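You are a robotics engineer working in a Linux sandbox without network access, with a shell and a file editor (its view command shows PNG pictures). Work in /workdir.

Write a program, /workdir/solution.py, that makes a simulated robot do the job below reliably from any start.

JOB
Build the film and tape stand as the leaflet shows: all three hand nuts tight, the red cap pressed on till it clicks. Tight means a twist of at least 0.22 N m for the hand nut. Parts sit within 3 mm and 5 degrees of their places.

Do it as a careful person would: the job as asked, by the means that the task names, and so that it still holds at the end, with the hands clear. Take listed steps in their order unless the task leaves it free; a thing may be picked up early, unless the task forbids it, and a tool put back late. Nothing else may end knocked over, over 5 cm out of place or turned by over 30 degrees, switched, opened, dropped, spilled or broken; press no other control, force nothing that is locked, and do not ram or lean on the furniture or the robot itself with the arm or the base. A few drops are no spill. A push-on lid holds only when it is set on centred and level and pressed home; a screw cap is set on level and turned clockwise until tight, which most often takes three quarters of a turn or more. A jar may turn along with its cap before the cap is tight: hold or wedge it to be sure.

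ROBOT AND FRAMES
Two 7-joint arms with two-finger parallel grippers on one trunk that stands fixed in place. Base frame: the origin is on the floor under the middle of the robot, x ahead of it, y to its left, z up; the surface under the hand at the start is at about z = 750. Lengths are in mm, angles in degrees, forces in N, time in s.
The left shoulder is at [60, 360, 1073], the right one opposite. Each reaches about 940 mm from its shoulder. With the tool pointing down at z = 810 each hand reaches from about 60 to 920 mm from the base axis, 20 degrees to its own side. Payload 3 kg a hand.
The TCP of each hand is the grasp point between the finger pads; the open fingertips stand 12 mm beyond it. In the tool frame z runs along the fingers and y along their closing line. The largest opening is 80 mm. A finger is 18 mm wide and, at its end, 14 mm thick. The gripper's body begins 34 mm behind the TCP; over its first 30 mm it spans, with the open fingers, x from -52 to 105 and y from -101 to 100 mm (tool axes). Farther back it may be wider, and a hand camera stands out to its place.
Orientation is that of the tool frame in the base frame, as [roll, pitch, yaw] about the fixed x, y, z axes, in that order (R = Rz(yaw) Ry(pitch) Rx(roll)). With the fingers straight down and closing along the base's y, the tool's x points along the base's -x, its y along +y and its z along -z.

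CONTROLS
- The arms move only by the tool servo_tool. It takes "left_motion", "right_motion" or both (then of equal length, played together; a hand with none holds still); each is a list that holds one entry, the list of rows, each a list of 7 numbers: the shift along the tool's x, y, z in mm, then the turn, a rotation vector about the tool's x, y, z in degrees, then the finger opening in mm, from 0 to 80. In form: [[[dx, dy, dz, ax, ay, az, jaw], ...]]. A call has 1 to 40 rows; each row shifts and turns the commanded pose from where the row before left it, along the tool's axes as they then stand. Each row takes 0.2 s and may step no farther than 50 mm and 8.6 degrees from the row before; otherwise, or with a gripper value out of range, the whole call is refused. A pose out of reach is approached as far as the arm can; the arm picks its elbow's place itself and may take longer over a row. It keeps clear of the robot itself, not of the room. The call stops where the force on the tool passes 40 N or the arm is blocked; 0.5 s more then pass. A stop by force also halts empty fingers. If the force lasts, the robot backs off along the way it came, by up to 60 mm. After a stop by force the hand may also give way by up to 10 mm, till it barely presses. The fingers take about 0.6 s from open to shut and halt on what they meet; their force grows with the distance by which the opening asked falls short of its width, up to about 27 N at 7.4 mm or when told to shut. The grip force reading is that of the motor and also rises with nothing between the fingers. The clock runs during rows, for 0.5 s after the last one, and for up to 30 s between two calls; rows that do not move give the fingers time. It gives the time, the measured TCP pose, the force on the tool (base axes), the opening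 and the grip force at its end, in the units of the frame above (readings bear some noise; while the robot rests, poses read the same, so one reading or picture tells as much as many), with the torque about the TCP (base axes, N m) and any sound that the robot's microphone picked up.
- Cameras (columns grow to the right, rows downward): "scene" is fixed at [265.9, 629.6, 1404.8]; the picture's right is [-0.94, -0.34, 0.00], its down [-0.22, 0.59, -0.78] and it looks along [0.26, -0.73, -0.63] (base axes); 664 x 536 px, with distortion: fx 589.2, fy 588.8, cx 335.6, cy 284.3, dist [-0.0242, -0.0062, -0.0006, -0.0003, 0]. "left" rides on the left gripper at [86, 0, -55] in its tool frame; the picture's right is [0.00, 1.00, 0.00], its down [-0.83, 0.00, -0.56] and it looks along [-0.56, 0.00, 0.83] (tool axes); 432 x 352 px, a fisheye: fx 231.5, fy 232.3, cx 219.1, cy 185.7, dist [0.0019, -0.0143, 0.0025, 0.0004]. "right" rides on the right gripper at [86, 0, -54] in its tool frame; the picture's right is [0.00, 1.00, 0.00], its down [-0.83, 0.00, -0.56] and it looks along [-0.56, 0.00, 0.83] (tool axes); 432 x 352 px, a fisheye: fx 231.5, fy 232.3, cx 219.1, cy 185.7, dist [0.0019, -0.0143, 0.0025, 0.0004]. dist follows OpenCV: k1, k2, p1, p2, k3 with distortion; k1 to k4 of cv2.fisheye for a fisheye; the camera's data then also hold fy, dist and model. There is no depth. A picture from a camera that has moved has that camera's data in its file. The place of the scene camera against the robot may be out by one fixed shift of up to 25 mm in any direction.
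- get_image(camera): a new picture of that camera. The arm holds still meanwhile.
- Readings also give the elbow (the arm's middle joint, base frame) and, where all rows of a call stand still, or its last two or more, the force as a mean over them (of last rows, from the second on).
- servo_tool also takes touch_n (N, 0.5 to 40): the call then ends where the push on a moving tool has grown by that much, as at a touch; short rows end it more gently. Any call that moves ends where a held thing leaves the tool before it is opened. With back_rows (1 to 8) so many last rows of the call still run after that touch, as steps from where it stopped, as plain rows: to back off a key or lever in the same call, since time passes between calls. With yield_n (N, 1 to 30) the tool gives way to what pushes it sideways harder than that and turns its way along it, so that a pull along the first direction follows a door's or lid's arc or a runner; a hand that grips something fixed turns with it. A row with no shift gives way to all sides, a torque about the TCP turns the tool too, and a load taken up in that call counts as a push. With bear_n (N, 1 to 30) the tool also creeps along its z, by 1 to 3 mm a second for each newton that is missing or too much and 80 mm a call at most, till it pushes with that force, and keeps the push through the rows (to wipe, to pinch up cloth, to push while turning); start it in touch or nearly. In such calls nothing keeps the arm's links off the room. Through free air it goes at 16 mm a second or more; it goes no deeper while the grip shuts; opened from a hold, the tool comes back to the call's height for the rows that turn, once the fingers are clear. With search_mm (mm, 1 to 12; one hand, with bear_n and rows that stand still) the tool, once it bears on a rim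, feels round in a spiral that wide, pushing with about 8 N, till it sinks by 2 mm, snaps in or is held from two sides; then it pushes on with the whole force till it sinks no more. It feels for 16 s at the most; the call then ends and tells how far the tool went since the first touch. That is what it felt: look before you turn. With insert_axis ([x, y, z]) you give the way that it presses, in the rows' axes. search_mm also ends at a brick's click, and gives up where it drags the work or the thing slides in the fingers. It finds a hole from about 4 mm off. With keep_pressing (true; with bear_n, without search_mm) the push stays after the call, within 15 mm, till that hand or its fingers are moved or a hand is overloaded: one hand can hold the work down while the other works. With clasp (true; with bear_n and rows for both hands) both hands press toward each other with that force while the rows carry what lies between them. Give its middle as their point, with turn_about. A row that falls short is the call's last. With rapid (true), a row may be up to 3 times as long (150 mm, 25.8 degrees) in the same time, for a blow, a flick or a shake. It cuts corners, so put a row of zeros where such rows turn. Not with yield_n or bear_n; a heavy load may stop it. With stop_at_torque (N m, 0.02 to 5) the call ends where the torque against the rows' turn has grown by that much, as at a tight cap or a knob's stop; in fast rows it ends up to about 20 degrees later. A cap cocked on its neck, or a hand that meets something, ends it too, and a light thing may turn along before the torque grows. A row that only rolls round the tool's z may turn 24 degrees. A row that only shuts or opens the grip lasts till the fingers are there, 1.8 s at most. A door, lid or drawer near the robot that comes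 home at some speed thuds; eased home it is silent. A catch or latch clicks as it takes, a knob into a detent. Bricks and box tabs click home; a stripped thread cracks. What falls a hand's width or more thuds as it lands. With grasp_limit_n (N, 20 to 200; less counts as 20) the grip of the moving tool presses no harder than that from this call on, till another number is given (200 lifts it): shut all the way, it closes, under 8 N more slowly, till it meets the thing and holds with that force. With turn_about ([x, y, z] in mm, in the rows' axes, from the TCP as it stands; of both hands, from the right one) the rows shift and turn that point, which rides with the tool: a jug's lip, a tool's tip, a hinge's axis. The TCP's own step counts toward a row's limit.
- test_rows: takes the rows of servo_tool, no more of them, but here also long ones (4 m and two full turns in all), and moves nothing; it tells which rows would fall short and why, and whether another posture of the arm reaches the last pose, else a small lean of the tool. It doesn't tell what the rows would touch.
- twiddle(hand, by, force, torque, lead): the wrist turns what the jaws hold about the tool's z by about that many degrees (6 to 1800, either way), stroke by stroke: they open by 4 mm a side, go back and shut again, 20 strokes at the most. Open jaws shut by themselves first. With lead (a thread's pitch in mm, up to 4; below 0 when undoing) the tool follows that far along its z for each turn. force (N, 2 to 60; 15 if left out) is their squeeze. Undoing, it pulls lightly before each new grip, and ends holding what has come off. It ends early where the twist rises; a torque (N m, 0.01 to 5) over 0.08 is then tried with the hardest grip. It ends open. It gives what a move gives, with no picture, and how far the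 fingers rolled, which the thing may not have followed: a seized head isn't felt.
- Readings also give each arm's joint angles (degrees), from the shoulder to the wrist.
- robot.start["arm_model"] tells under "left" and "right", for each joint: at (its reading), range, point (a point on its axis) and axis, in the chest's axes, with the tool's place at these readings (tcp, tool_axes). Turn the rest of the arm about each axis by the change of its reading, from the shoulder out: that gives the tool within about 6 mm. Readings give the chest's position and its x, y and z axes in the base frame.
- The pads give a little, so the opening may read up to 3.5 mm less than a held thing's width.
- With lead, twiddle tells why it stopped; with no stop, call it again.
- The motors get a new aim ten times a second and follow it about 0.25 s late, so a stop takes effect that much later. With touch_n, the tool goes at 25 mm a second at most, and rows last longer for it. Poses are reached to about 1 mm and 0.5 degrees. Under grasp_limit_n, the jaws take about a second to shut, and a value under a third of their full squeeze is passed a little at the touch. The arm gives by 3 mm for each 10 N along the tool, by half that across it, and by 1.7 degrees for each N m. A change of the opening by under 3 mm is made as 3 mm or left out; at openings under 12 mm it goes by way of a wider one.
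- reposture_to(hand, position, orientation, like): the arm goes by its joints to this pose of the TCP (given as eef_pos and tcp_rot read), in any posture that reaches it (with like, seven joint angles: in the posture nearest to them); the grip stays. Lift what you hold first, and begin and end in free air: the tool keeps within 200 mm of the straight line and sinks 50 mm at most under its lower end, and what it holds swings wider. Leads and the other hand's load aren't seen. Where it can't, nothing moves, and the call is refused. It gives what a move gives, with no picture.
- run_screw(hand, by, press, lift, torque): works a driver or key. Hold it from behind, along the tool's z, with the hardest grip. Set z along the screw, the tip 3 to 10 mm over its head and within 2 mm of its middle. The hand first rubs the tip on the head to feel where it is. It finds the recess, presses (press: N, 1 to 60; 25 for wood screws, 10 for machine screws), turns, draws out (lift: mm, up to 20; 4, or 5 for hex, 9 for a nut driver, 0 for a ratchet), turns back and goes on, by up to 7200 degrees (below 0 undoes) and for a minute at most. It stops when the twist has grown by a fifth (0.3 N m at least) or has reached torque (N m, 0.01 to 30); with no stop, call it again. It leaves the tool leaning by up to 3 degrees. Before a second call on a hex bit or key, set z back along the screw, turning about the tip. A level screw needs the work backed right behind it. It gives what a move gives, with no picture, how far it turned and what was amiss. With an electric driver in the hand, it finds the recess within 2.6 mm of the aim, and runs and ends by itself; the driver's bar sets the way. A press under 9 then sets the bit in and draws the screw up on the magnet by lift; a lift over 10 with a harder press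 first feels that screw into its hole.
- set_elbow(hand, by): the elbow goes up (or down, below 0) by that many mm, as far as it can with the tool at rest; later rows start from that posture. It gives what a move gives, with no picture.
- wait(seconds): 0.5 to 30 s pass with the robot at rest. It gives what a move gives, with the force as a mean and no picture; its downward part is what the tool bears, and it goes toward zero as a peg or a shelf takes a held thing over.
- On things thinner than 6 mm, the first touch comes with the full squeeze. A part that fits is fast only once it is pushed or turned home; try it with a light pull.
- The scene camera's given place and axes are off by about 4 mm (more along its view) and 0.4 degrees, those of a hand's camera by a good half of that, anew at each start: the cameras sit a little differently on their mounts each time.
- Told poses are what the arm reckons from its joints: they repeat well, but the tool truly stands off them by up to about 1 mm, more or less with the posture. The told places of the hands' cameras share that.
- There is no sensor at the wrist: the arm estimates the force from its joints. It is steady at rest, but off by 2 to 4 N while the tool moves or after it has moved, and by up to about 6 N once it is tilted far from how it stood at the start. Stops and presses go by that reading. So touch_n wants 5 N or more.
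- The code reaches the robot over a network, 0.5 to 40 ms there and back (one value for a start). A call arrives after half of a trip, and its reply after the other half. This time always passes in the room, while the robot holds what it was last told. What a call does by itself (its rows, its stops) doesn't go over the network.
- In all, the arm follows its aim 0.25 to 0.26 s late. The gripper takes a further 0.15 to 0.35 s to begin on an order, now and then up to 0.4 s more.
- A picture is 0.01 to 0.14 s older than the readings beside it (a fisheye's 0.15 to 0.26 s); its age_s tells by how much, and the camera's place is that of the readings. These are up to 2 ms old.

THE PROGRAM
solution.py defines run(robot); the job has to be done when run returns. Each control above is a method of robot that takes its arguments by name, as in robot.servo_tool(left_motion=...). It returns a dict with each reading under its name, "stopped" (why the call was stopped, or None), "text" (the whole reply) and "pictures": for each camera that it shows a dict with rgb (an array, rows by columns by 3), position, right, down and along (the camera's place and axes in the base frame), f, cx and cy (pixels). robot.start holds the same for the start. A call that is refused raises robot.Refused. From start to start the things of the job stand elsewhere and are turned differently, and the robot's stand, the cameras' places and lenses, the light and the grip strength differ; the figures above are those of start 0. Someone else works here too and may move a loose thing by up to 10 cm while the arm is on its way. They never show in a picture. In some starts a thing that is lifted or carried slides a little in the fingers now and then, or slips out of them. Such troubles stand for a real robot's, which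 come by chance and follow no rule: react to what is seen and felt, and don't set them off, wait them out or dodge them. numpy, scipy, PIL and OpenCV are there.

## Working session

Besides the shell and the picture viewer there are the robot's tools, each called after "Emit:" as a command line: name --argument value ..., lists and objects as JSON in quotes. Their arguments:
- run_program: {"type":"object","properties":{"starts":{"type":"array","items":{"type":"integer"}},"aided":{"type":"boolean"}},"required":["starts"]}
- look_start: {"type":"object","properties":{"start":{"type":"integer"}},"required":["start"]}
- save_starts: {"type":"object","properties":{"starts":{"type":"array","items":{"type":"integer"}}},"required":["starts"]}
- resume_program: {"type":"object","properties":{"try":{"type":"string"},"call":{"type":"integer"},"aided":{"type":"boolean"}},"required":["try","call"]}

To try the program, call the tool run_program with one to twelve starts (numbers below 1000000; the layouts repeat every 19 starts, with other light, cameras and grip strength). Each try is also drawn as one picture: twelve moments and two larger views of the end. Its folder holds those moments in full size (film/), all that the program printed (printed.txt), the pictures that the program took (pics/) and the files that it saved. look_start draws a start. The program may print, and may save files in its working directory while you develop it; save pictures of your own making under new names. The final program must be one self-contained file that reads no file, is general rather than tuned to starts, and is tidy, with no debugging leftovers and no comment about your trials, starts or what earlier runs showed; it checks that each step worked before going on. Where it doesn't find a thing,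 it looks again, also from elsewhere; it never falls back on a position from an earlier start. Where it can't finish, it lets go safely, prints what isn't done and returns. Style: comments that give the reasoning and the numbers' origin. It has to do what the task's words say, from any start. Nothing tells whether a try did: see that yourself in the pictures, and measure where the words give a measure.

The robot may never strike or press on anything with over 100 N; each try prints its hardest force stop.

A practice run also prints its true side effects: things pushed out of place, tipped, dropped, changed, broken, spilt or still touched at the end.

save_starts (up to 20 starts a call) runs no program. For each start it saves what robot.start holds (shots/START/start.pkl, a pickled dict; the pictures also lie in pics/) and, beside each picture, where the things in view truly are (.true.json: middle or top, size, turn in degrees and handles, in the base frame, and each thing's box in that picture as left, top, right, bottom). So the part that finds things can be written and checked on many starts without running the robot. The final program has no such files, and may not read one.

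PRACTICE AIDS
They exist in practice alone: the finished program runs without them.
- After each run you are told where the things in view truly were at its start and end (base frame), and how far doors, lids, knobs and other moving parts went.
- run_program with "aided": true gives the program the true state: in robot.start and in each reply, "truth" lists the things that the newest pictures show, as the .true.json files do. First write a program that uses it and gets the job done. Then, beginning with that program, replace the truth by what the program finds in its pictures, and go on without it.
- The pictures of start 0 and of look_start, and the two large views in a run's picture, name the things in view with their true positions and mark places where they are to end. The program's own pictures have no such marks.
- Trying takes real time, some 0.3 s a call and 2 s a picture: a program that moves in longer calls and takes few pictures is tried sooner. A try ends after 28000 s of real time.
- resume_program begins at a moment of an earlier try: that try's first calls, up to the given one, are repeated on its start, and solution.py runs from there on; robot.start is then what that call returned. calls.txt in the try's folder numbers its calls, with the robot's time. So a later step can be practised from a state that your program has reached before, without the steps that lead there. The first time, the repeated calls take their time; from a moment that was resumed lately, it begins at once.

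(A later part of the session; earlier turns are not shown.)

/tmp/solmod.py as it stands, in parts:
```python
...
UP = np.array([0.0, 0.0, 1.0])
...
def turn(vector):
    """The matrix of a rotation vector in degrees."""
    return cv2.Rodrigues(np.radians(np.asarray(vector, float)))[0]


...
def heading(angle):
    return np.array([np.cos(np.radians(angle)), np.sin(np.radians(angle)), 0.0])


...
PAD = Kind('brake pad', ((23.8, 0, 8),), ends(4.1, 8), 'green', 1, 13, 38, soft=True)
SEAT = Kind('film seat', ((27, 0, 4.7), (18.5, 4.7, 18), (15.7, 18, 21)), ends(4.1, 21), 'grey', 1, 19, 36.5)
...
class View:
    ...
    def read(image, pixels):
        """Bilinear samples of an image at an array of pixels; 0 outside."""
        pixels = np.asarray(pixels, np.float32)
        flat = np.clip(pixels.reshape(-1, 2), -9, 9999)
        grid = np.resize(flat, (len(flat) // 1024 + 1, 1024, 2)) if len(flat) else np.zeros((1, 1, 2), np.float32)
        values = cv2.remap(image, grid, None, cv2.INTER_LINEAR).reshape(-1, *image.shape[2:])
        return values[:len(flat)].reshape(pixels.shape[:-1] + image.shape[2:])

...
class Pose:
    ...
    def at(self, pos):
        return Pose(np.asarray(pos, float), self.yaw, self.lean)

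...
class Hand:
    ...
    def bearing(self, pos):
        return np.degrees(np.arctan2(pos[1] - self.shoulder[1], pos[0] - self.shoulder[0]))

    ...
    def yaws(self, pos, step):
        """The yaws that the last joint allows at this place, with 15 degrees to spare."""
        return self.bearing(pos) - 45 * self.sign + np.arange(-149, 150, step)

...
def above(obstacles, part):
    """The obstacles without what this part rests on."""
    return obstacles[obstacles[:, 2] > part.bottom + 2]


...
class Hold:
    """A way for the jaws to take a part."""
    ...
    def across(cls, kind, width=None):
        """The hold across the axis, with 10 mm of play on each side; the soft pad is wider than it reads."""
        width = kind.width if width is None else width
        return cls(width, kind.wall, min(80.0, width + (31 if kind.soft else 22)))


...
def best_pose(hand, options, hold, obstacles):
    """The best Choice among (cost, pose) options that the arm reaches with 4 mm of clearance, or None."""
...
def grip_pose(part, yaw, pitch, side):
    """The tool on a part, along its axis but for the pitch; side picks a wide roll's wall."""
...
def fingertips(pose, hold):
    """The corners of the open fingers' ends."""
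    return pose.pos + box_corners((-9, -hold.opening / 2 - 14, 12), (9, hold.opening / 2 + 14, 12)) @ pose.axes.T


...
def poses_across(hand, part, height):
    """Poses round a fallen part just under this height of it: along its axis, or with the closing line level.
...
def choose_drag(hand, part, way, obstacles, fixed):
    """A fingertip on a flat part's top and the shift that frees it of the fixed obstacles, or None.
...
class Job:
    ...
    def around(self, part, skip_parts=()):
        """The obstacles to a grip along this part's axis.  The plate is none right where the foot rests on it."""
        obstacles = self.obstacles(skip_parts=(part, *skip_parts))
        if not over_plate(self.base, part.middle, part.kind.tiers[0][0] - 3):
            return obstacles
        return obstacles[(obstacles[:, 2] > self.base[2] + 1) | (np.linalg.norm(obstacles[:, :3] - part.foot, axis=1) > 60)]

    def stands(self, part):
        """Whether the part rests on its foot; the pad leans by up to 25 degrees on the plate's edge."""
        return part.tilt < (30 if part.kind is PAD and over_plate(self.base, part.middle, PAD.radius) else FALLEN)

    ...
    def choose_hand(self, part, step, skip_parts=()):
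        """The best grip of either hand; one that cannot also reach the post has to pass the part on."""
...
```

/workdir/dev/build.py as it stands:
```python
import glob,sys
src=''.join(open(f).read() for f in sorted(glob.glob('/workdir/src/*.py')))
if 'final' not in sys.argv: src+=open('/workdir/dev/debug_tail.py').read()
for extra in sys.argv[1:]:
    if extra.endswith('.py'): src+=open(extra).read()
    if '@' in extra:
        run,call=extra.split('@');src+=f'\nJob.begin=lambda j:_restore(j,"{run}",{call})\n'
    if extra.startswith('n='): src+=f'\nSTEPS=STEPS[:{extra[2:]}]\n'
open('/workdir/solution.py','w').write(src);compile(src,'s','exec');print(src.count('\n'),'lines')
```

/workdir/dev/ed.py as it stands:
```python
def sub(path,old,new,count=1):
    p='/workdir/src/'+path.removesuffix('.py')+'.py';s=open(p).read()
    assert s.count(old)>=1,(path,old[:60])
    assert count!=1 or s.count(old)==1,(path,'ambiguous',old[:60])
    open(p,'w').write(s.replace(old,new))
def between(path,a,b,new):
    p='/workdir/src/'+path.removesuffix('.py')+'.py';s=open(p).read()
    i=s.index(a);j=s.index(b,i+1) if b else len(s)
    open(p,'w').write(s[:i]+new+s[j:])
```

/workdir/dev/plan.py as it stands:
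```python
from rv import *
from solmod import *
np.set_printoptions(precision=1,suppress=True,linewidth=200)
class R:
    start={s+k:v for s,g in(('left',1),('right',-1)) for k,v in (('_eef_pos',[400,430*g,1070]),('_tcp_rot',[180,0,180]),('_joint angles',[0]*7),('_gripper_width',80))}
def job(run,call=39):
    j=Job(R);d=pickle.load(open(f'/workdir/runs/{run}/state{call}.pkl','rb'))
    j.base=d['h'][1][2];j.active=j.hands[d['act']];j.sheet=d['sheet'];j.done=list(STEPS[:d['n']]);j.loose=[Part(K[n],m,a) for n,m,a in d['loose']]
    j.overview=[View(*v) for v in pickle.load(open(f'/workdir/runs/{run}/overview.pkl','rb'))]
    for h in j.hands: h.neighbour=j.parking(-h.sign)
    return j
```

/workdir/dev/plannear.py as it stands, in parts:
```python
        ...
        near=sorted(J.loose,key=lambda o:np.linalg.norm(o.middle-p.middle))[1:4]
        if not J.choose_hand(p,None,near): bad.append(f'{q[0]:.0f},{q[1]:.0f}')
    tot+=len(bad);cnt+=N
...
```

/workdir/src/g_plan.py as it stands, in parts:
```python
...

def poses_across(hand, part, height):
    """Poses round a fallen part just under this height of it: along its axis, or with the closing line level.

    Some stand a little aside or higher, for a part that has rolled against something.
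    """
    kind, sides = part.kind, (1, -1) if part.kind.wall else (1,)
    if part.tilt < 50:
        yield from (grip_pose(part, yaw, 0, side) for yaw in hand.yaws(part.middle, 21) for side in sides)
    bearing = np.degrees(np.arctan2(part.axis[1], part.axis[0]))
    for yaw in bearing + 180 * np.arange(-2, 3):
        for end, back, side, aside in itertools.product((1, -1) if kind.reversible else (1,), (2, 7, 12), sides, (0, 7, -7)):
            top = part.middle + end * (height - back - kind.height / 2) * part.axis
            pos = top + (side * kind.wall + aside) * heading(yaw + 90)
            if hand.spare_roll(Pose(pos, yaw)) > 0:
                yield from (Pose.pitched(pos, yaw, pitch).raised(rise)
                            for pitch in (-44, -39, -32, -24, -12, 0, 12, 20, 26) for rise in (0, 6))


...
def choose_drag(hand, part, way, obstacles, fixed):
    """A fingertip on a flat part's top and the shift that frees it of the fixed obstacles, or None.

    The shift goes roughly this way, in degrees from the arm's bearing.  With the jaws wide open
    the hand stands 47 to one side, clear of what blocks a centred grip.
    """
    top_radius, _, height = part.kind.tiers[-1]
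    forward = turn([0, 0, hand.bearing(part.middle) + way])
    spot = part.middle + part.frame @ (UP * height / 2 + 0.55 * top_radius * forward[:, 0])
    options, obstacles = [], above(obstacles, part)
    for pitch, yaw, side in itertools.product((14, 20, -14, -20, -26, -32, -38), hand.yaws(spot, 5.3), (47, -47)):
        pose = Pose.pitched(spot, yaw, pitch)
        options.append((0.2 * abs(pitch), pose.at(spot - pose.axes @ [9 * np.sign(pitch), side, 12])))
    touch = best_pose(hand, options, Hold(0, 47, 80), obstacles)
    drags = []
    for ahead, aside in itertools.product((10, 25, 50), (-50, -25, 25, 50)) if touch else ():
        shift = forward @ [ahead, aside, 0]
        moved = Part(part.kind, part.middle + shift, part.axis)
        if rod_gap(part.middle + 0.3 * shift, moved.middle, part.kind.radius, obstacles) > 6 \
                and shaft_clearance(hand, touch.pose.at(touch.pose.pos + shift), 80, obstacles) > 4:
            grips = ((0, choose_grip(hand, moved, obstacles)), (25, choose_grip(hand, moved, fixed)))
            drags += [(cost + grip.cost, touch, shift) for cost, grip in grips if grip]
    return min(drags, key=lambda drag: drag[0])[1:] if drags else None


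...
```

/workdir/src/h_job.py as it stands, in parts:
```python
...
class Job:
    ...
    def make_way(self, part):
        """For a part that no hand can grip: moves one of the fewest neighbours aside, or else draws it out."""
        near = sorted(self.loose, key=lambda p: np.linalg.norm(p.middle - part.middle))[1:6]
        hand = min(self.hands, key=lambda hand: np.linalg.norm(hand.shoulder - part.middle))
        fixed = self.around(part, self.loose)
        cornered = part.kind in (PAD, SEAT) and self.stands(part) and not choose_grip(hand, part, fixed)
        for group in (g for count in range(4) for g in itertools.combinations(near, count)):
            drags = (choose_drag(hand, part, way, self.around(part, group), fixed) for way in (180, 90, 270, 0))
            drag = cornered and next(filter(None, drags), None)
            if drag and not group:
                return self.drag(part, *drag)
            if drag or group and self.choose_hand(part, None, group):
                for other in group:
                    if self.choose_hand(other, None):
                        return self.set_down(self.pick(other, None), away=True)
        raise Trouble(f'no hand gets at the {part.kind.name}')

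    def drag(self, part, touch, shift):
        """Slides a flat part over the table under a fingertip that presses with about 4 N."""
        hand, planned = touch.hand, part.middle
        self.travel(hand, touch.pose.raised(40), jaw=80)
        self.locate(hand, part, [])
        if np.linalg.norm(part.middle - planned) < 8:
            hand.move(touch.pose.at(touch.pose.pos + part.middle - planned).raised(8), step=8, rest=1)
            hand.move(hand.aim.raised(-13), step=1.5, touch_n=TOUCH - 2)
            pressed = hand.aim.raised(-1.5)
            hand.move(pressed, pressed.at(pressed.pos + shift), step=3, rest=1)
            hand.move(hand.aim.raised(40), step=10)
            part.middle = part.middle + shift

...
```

```bash
cd /workdir && cat > /tmp/var.py <<'EOF'
import sys,os
sys.path.insert(0,'/workdir/dev')
import planall, solmod
from solmod import *
V=os.environ['V'].split()
def choose_grip(hand, part, obstacles):
    kind=part.kind
    hold, bottom, options = Hold.across(kind), part.bottom, []
    if 'narrow' in V: hold=Hold(hold.width,hold.offset,hold.width+12)
    pitches=(0, 8, -8, 14, -14, 20, -20, -26, -32, -38)+((26,-44,-50,-56) if 'pitch' in V else ())
    for pitch, yaw, sh in itertools.product(pitches, hand.yaws(part.middle, 10.6),(0,5,-5) if 'shift' in V else (0,)):
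        pose = grip_pose(part, yaw, pitch, 1)
        pose=pose.at(pose.pos+sh*heading(yaw)+('rise' in V)*4*UP)
        options.append(((40 + abs(pitch) if pitch else 0)+abs(sh)*10, pose))
    return best_pose(hand, options, hold, above(obstacles, part))
solmod.choose_grip=choose_grip
exec(open('/workdir/dev/plannear.py').read())
EOF
run(){ echo "$1: $(V="$1" dev/py -u /tmp/var.py 1 30 spacer,0 cap,0 nut,0 | awk '{printf "%s ", ($1=="total"? $2 : $4)}')"; }; (run pitch; run shift) > /tmp/a.txt & (run narrow; run rise; run "pitch rise narrow") > /tmp/b.txt; wait; cat /tmp/a.txt /tmp/b.txt
```

```text
pitch: 
shift: 
narrow: 
rise: 
pitch rise narrow: Traceback (most recent call last):
Traceback (most recent call last):
  File "/tmp/var.py", line 17, in <module>
    exec(open('/workdir/dev/plannear.py').read())
    ~~~~^^^^^^^^^^^^^^^^^^^^^^^^^^^^^^^^^^^^^^^^^
  File "<string>", line 19, in <module>
  File "/tmp/solmod.py", line 1654, in choose_hand
    choice = choose_grip(hand, part, self.around(part, skip_parts)) if self.stands(part) \
             ~~~~~~~~~~~^^^^^^^^^^^^^^^^^^^^^^^^^^^^^^^^^^^^^^^^^^^
  File "/tmp/var.py", line 9, in choose_grip
    if 'narrow' in V: hold=Hold(hold.width,hold.offset,hold.width+12)
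       ^^^^^^^^^^^^^
TypeError: argument of type 'function' is not iterable
  File "/tmp/var.py", line 17, in <module>
    exec(open('/workdir/dev/plannear.py').read())
    ~~~~^^^^^^^^^^^^^^^^^^^^^^^^^^^^^^^^^^^^^^^^^
  File "<string>", line 19, in <module>
  File "/tmp/solmod.py", line 1654, in choose_hand
    choice = choose_grip(hand, part, self.around(part, skip_parts)) if self.stands(part) \
             ~~~~~~~~~~~^^^^^^^^^^^^^^^^^^^^^^^^^^^^^^^^^^^^^^^^^^^
  File "/tmp/var.py", line 9, in choose_grip
    if 'narrow' in V: hold=Hold(hold.width,hold.offset,hold.width+12)
       ^^^^^^^^^^^^^
TypeError: argument of type 'function' is not iterable
Traceback (most recent call last):
  File "/tmp/var.py", line 17, in <module>
    exec(open('/workdir/dev/plannear.py').read())
    ~~~~^^^^^^^^^^^^^^^^^^^^^^^^^^^^^^^^^^^^^^^^^
  File "<string>", line 19, in <module>
  File "/tmp/solmod.py", line 1654, in choose_hand
    choice = choose_grip(hand, part, self.around(part, skip_parts)) if self.stands(part) \
             ~~~~~~~~~~~^^^^^^^^^^^^^^^^^^^^^^^^^^^^^^^^^^^^^^^^^^^
  File "/tmp/var.py", line 9, in choose_grip
    if 'narrow' in V: hold=Hold(hold.width,hold.offset,hold.width+12)
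       ^^^^^^^^^^^^^
TypeError: argument of type 'function' is not iterable
Traceback (most recent call last):
  File "/tmp/var.py", line 17, in <module>
    exec(open('/workdir/dev/plannear.py').read())
    ~~~~^^^^^^^^^^^^^^^^^^^^^^^^^^^^^^^^^^^^^^^^^
  File "<string>", line 19, in <module>
  File "/tmp/solmod.py", line 1654, in choose_hand
    choice = choose_grip(hand, part, self.around(part, skip_parts)) if self.stands(part) \
             ~~~~~~~~~~~^^^^^^^^^^^^^^^^^^^^^^^^^^^^^^^^^^^^^^^^^^^
  File "/tmp/var.py", line 9, in choose_grip
    if 'narrow' in V: hold=Hold(hold.width,hold.offset,hold.width+12)
       ^^^^^^^^^^^^^
TypeError: argument of type 'function' is not iterable
Traceback (most recent call last):
  File "/tmp/var.py", line 17, in <module>
    exec(open('/workdir/dev/plannear.py').read())
    ~~~~^^^^^^^^^^^^^^^^^^^^^^^^^^^^^^^^^^^^^^^^^
  File "<string>", line 19, in <module>
  File "/tmp/solmod.py", line 1654, in choose_hand
    choice = choose_grip(hand, part, self.around(part, skip_parts)) if self.stands(part) \
             ~~~~~~~~~~~^^^^^^^^^^^^^^^^^^^^^^^^^^^^^^^^^^^^^^^^^^^
  File "/tmp/var.py", line 9, in choose_grip
    if 'narrow' in V: hold=Hold(hold.width,hold.offset,hold.width+12)
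       ^^^^^^^^^^^^^
TypeError: argument of type 'function' is not iterable
```

```bash
cd /workdir; sed -i "s/^V=os/VAR=os/; s/' in V\b/' in VAR/g" /tmp/var.py; run(){ echo "$1: $(V="$1" dev/py -u /tmp/var.py 1 30 spacer,0 cap,0 nut,0 2>&1 | awk '{printf "%s ", ($1=="total"? $2 : $4)}' | cut -c1-100)"; }; (run pitch; run shift) > /tmp/a.txt & (run narrow; run rise; run "pitch rise narrow") > /tmp/b.txt; wait; cat /tmp/a.txt /tmp/b.txt
```

```text
pitch: 14/30 12/30 9/30 35 
shift: 12/30 12/30 9/30 33 
narrow: 15/30 13/30 10/30 38 
rise: 15/30 13/30 10/30 38 
pitch rise narrow: 13/30 12/30 9/30 34 
```

```bash
cd /workdir && python3 - <<'EOF'
p='/workdir/dev/plannear.py';s=open(p).read()
s=s.replace("""        if not J.choose_hand(p,None,near): bad""","""        def dr():
            import os
            if not os.environ.get('DRAG'): return None
            fixed=J.around(p,J.loose)
            return next(filter(None,(choose_drag(h,p,way,J.around(p,near),fixed) for way in (180,90,270,0) for h in J.hands[::-1][:int(os.environ['DRAG'])])),None)
        if not J.choose_hand(p,None,near) and not dr(): bad""")
open(p,'w').write(s)
EOF
(DRAG=1 dev/py -u dev/plannear.py 1 30 spacer,0 nut,0 > /tmp/a.txt 2>&1 &); DRAG=1 dev/py -u dev/plannear.py 1 30 cap,0 cone,0 seat,0 disc,0 > /tmp/b.txt 2>&1; sleep 20; cat /tmp/a.txt /tmp/b.txt | cut -c1-200
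```

```text
brass spacer 0 10/30 -43,-111 35,-61 -43,-123 -30,-123 -12,-66 -23,-99 -47,-145 13,-74 -53,-51 -9,-71 119s
pin cap 0 7/30 5,-87 -70,-107 43,-159 -59,-102 -34,-132 -73,-45 -22,-157 113s
film cone 0 2/30 -47,-145 -39,-156 20s
film seat 0 2/30 -34,-101 -8,-74 19s
cover disc 0 1/30 -47,-88 19s
total 12 120
```

```bash
cd /workdir && cat > /tmp/e6.py <<'EOF'
from ed import *
between('g_plan','def choose_grip(hand, part, obstacles):','def poses_across(','''def choose_grip(hand, part, obstacles):
    """The best grip on a standing part, or None.

    A pitch reaches farther, but the part must then be regripped.  As a last resort a small part
    is taken 5 off the middle of the 18 wide fingers.
    """
    kind, bottom, obstacles = part.kind, part.bottom, above(obstacles, part)
    hold, pitches = Hold.across(kind), (0, 8, -8, 14, -14, 20, -20, -26, -32, -38)
    for grips in (itertools.product(pitches, [0]), itertools.product((*pitches[1:], -44, -50), [5, -5] * kind.small)):
        options = []
        for (pitch, shift), yaw, side in itertools.product(grips, hand.yaws(part.middle, 10.6), (1, -1) if kind.wall else (1,)):
            pose = grip_pose(part, yaw, pitch, side)
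            dug_in = max(0, bottom - fingertips(pose, hold)[:, 2].min())    # downhill of a flat part that leans
            cost = (40 + abs(pitch) if pitch else 0) + 10 * abs(shift) + 15 * dug_in
            options.append((cost, pose.at(pose.pos + shift * heading(yaw))))
        choice = best_pose(hand, options, hold, obstacles)
        if choice:
            return choice
    return None


''')
sub('g_plan','''UP * height / 2 + 0.55 * top_radius * forward[:, 0])''','''UP * height / 2 + lead * forward[:, 0])''')
sub('g_plan','''    forward = turn([0, 0, hand.bearing(part.middle) + way])
''','''    lead = 0 if part.kind.small else 0.55 * top_radius      # drawn by its front, a small part would tip over
    forward = turn([0, 0, hand.bearing(part.middle) + way])
''')
sub('h_job','part.kind in (PAD, SEAT) and self.stands(part)','part.kind.height < 25 and self.stands(part)')
EOF
dev/py /tmp/e6.py; (dev/py -u dev/plannear.py 1 30 spacer,0 cap,0 nut,0 | cut -c1-30 > /tmp/a.txt &); ls runs/059_start147/*.pkl; sed -n '345,352p' runs/059_start147/calls.txt | cut -c1-120; python3 dev/build.py 059_start147@271 n=13
```

```text
runs/059_start147/overview.pkl
runs/059_start147/state116.pkl
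runs/059_start147/state135.pkl
runs/059_start147/state151.pkl
runs/059_start147/state166.pkl
runs/059_start147/state184.pkl
runs/059_start147/state202.pkl
runs/059_start147/state219.pkl
runs/059_start147/state234.pkl
runs/059_start147/state249.pkl
runs/059_start147/state271.pkl
runs/059_start147/state39.pkl
runs/059_start147/state79.pkl
runs/059_start147/state99.pkl
runs/059_start147/views.pkl
345 688.1 s servo_tool
346 688.2 s get_image
347 693.3 s servo_tool
348 694.4 s servo_tool
349 696.1 s servo_tool
350 696.8 s servo_tool
351 698.9 s servo_tool
352 699.0 s get_image
2153 lines
```

Emit:
resume_program --try "059_start147" --call 350

```text
start 147: the program ran to its end; ended at 829 s after 47 calls; force stops 0; side effects: none; picture: runs/060_start147/film.png
truly, at the start (base frame, mm): tape hub middle [523.0, 200.0, 782.0], turned -90.0 degrees; clear tape roll middle [733.0, 327.0, 780.0], turned 166.0 degrees; cover disc middle [513.0, -285.0, 765.0], turned -90.0 degrees; tape hub middle [439.0, 321.0, 782.0], turned 100.0 degrees; red tape roll middle [668.0, 196.0, 780.0], turned -90.0 degrees; cover disc middle [514.0, -454.0, 765.0], turned 96.0 degrees; brake pad middle [637.0, -357.0, 760.0], turned -109.0 degrees; film seat middle [788.0, -404.0, 760.0], turned -119.0 degrees; black film roll middle [669.0, -485.0, 804.0], turned 95.0 degrees; film cone middle [644.0, -220.0, 772.0], turned -90.0 degrees; brass spacer middle [616.0, 23.0, 763.0], turned -10.0 degrees; film guide middle [713.0, -340.0, 806.0], turned -90.0 degrees; pin cap middle [668.0, -39.0, 764.0], turned 100.0 degrees; hand nut middle [633.0, 105.0, 764.0], turned -90.0 degrees; hand nut middle [703.0, 100.0, 764.0], turned -90.0 degrees; hand nut middle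 [646.0, -79.0, 764.0], turned 180.0 degrees
truly, at the end (base frame, mm): clear tape roll middle [525.0, 75.0, 793.0], turned 169.0 degrees; cover disc middle [523.0, -37.0, 828.0], turned -84.0 degrees; red tape roll middle [522.0, -37.0, 793.0], turned -63.0 degrees; cover disc middle [524.0, 75.0, 828.0], turned 120.0 degrees; brake pad middle [538.0, -168.0, 770.0], turned -123.0 degrees; film seat middle [538.0, -168.0, 784.0], turned -115.0 degrees; black film roll middle [538.0, -168.0, 829.0], turned 94.0 degrees; film cone middle [537.0, -168.0, 881.0], turned -100.0 degrees; brass spacer middle [537.0, -168.0, 905.0], turned -9.0 degrees; film guide middle [483.0, -117.0, 816.0], turned -135.0 degrees; pin cap middle [483.0, -118.0, 875.0], turned 48.0 degrees; hand nut middle [633.0, 105.0, 764.0], turned -90.0 degrees; hand nut middle [703.0, 100.0, 764.0], turned -90.0 degrees; hand nut middle [646.0, -79.0, 764.0], turned 180.0 degrees; teal t-shirt middle [321.0, -636.0, 787.0], its own corners (two of the hem, then the upper outer ends) [[321.0, -716.0, 752.0], [310.0, -642.0, 751.0], [415.0, -587.0, 751.0], [239.0, -690.0, 751.0]], the middle of its top edge [334.0, -552.0, 755.0], 19% lying open; washcloth middle [530.0, -598.0, 772.0], its own corners [[519.0, -646.0, 753.0], [591.0, -558.0, 753.0], [496.0, -577.0, 789.0], [437.0, -668.0, 753.0]], 28% lying open
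[13] END t 829.5 calls 318 pics 11 cpu 29 elbow [268. 316.]
```

```bash
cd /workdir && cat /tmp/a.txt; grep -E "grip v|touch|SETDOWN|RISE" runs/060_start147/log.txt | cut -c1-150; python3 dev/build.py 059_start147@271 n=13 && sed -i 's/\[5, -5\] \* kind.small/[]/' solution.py
```

```text
brass spacer 0 12/30 -43,-111 
pin cap 0 10/30 -80,-4 5,-87 -
hand nut 0 9/30 34,-61 -80,24 
total 31 90
hand nut 0 4/30 -18,-90 -45,-110 18,-76 -52,-46 104s
total 14 60
    r t=751 c283 touch [ 599.8 -119.9  784.6] y-5 F[-1.1  1.4  1.7] w80.0 g0.1 ose now lies on the row's line, as far along as the tool got 
  grip v3 right brass spacer m=[ 611.3 -149.6  760.7] ax=[ 0. -0.] r=0.00 tcp=[ 611.3 -149.6  769.6] yaw=182 lean=[-0.7 20. ] w20 spare=136
    r t=768 c289 touch [ 612.3 -149.6  770.5] y182 F[-0.3  0.3  0.3] w42.1 g0.3  
    r t=782 c296 touch [329.1 -37.8 766.9] y198 F[ 0.4  1.4 -2.3] w18.0 g35.5  
SETDOWN brass spacer m=[328.2 -38.1 756.9] ax=[-0.  -0.2] r=0.00
  grip v6 right brass spacer m=[331.3 -37.1 756.4] ax=[ 0. -0.] r=0.00 tcp=[331.3 -37.1 762.9] yaw=200 lean=[ 0. -0.] w20 spare=367
    r t=791 c302 touch [331.2 -37.8 763.9] y200 F[ 0.9  1.2 -0.2] w42.0 g0.1  
    r t=804 c309 touch [ 536.5 -168.5  919.6] y194 F[ 2.6  1.  -2.9] w18.1 g35.9 ose now lies on the row's line, as far along as the tool got 
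RISE -0.5
2153 lines
```

Emit:
resume_program --try "059_start147" --call 350

```text
start 147: the program ran to its end; ended at 823 s after 45 calls; force stops 0; side effects: none; picture: runs/061_start147/film.png
truly, at the start (base frame, mm): tape hub middle [523.0, 200.0, 782.0], turned -90.0 degrees; clear tape roll middle [733.0, 327.0, 780.0], turned 166.0 degrees; cover disc middle [513.0, -285.0, 765.0], turned -90.0 degrees; tape hub middle [439.0, 321.0, 782.0], turned 100.0 degrees; red tape roll middle [668.0, 196.0, 780.0], turned -90.0 degrees; cover disc middle [514.0, -454.0, 765.0], turned 96.0 degrees; brake pad middle [637.0, -357.0, 760.0], turned -109.0 degrees; film seat middle [788.0, -404.0, 760.0], turned -119.0 degrees; black film roll middle [669.0, -485.0, 804.0], turned 95.0 degrees; film cone middle [644.0, -220.0, 772.0], turned -90.0 degrees; brass spacer middle [616.0, 23.0, 763.0], turned -10.0 degrees; film guide middle [713.0, -340.0, 806.0], turned -90.0 degrees; pin cap middle [668.0, -39.0, 764.0], turned 100.0 degrees; hand nut middle [633.0, 105.0, 764.0], turned -90.0 degrees; hand nut middle [703.0, 100.0, 764.0], turned -90.0 degrees; hand nut middle [646.0, -79.0, 764.0], turned 180.0 degrees
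truly, at the end (base frame, mm): clear tape roll middle [525.0, 75.0, 793.0], turned 169.0 degrees; cover disc middle [523.0, -37.0, 828.0], turned -84.0 degrees; red tape roll middle [522.0, -37.0, 793.0], turned -63.0 degrees; cover disc middle [524.0, 75.0, 828.0], turned 120.0 degrees; brake pad middle [538.0, -168.0, 770.0], turned -123.0 degrees; film seat middle [538.0, -168.0, 784.0], turned -115.0 degrees; black film roll middle [538.0, -168.0, 829.0], turned 94.0 degrees; film cone middle [537.0, -168.0, 881.0], turned -100.0 degrees; brass spacer middle [537.0, -167.0, 905.0], turned -10.0 degrees; film guide middle [483.0, -117.0, 816.0], turned -135.0 degrees; pin cap middle [483.0, -118.0, 875.0], turned 48.0 degrees; hand nut middle [633.0, 105.0, 764.0], turned -90.0 degrees; hand nut middle [703.0, 100.0, 764.0], turned -90.0 degrees; hand nut middle [646.0, -79.0, 764.0], turned 180.0 degrees; teal t-shirt middle [321.0, -636.0, 787.0], its own corners (two of the hem, then the upper outer ends) [[321.0, -716.0, 752.0], [310.0, -642.0, 751.0], [415.0, -587.0, 751.0], [239.0, -690.0, 751.0]], the middle of its top edge [334.0, -552.0, 755.0], 19% lying open; washcloth middle [530.0, -598.0, 772.0], its own corners [[519.0, -646.0, 753.0], [591.0, -558.0, 753.0], [496.0, -577.0, 789.0], [437.0, -668.0, 753.0]], 28% lying open
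[13] END t 822.8 calls 316 pics 10 cpu 26 elbow [267. 314.]
```

```bash
cd /workdir && grep -E "grip v|touch|SETDOWN|RISE" runs/061_start147/log.txt | cut -c1-130 | head -3; cat > /tmp/e7.py <<'EOF'
from ed import *
between('g_plan','def choose_grip(hand, part, obstacles):','def poses_across(','''def choose_grip(hand, part, obstacles):
    """The best grip on a standing part.  A pitch reaches farther, but the part must then be regripped."""
    hold, bottom, options = Hold.across(part.kind), part.bottom, []
    for pitch, yaw, side in itertools.product((0, 8, -8, 14, -14, 20, -20, -26, -32, -38), hand.yaws(part.middle, 10.6),
                                              (1, -1) if part.kind.wall else (1,)):
        pose = grip_pose(part, yaw, pitch, side)
        dug_in = max(0, bottom - fingertips(pose, hold)[:, 2].min())        # downhill of a flat part that leans
        options.append(((40 + abs(pitch) if pitch else 0) + 15 * dug_in, pose))
    return best_pose(hand, options, hold, above(obstacles, part))


''')
sub('g_plan',"A fingertip on a flat part's top","A fingertip on a low part's top")
sub('h_job',"Slides a flat part over the table","Slides a low part over the table")
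EOF
dev/py /tmp/e7.py; sed -n '/def make_way/,/def locate/p' src/h_job.py; sed -n '/def choose_drag/,/def holding_upright/p' src/g_plan.py
```

```text
    r t=750 c283 touch [ 600.8 -119.5  784.5] y-4 F[-1.5  0.7 -0.4] w80.0 g0.0 ose now lies on the row's line, as far along as the
  grip v3 right brass spacer m=[ 612.2 -149.9  760.6] ax=[-0. -0.] r=0.00 tcp=[ 612.2 -149.9  769.5] yaw=182 lean=[-0.6 20. ] w20 
    r t=767 c289 touch [ 612.1 -150.2  770.5] y182 F[1.2 1.1 0.9] w42.0 g0.1  
    def make_way(self, part):
        """For a part that no hand can grip: moves one of the fewest neighbours aside, or else draws it out."""
        near = sorted(self.loose, key=lambda p: np.linalg.norm(p.middle - part.middle))[1:6]
        hand = min(self.hands, key=lambda hand: np.linalg.norm(hand.shoulder - part.middle))
        fixed = self.around(part, self.loose)
        cornered = part.kind.height < 25 and self.stands(part) and not choose_grip(hand, part, fixed)
        for group in (g for count in range(4) for g in itertools.combinations(near, count)):
            drags = (choose_drag(hand, part, way, self.around(part, group), fixed) for way in (180, 90, 270, 0))
            drag = cornered and next(filter(None, drags), None)
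            if drag and not group:
                return self.drag(part, *drag)
            if drag or group and self.choose_hand(part, None, group):
                for other in group:
                    if self.choose_hand(other, None):
                        return self.set_down(self.pick(other, None), away=True)
        raise Trouble(f'no hand gets at the {part.kind.name}')

    def drag(self, part, touch, shift):
        """Slides a low part over the table under a fingertip that presses with about 4 N."""
        hand, planned = touch.hand, part.middle
        self.travel(hand, touch.pose.raised(40), jaw=80)
        self.locate(hand, part, [])
        if np.linalg.norm(part.middle - planned) < 8:
            hand.move(touch.pose.at(touch.pose.pos + part.middle - planned).raised(8), step=8, rest=1)
            hand.move(hand.aim.raised(-13), step=1.5, touch_n=TOUCH - 2)
            pressed = hand.aim.raised(-1.5)
            hand.move(pressed, pressed.at(pressed.pos + shift), step=3, rest=1)
            hand.move(hand.aim.raised(40), step=10)
            part.middle = part.middle + shift

    def locate(self, hand, part, views):
def choose_drag(hand, part, way, obstacles, fixed):
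    """A fingertip on a low part's top and the shift that frees it of the fixed obstacles, or None.

    The shift goes roughly this way, in degrees from the arm's bearing.  With the jaws wide open
    the hand stands 47 to one side, clear of what blocks a centred grip.
    """
    top_radius, _, height = part.kind.tiers[-1]
    lead = 0 if part.kind.small else 0.55 * top_radius      # drawn by its front, a small part would tip over
    forward = turn([0, 0, hand.bearing(part.middle) + way])
    spot = part.middle + part.frame @ (UP * height / 2 + lead * forward[:, 0])
    options, obstacles = [], above(obstacles, part)
    for pitch, yaw, side in itertools.product((14, 20, -14, -20, -26, -32, -38), hand.yaws(spot, 5.3), (47, -47)):
        pose = Pose.pitched(spot, yaw, pitch)
        options.append((0.2 * abs(pitch), pose.at(spot - pose.axes @ [9 * np.sign(pitch), side, 12])))
    touch = best_pose(hand, options, Hold(0, 47, 80), obstacles)
    drags = []
    for ahead, aside in itertools.product((10, 25, 50), (-50, -25, 25, 50)) if touch else ():
        shift = forward @ [ahead, aside, 0]
        moved = Part(part.kind, part.middle + shift, part.axis)
        if rod_gap(part.middle + 0.3 * shift, moved.middle, part.kind.radius, obstacles) > 6 \
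                and shaft_clearance(hand, touch.pose.at(touch.pose.pos + shift), 80, obstacles) > 4:
            grips = ((0, choose_grip(hand, moved, obstacles)), (25, choose_grip(hand, moved, fixed)))
            drags += [(cost + grip.cost, touch, shift) for cost, grip in grips if grip]
    return min(drags, key=lambda drag: drag[0])[1:] if drags else None


def holding_upright(load, foot, yaw, tilt=0):
```

```bash
cd /workdir && (dev/py -u dev/planall.py 0 1 2 3 4 5 6 7 8 > /tmp/a.txt 2>&1 &) ; dev/py -u dev/planall.py 9 10 11 12 13 14 15 16 17 18 > /tmp/b.txt 2>&1; sleep 15; cat /tmp/a.txt /tmp/b.txt | grep -c . ; grep -h -E "FAIL|DRAG|Error" /tmp/a.txt /tmp/b.txt | cut -c1-130; python3 dev/build.py final; grep -n -i -E "open\(|pickle|truth|debug|trial|start [0-9]" solution.py | cut -c1-140; awk 'length>130' solution.py | wc -l; cp solution.py /tmp/final_062.py
```

```text
19
7 27s DRAG [ 31. -47.   0.] cost60 y188 p20 CLEAR guide:r(-3,y-3,p0,s48) down[-196. -280.] CLEAR roll:r(-8,y-11,p0,s139) down[-213
8 20s CLEAR guide:r(-3,y4,p0,s51) down[-196. -280.] DRAG [-49. -27.   0.] cost26 y174 p26 pad:r(62,y34,p14,s1) down[-209.    0.] c
2053 lines
793:    Each trial climbs to where its silhouette covers the most of the colour; its edges then decide.
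811:                trial = Part(kind, part.middle + move[:3], axis)
812:                value = cover(trial)
813:                if value > best and trial.bottom > TABLE_Z - 2:
814:                    part, best = trial, value
1
```

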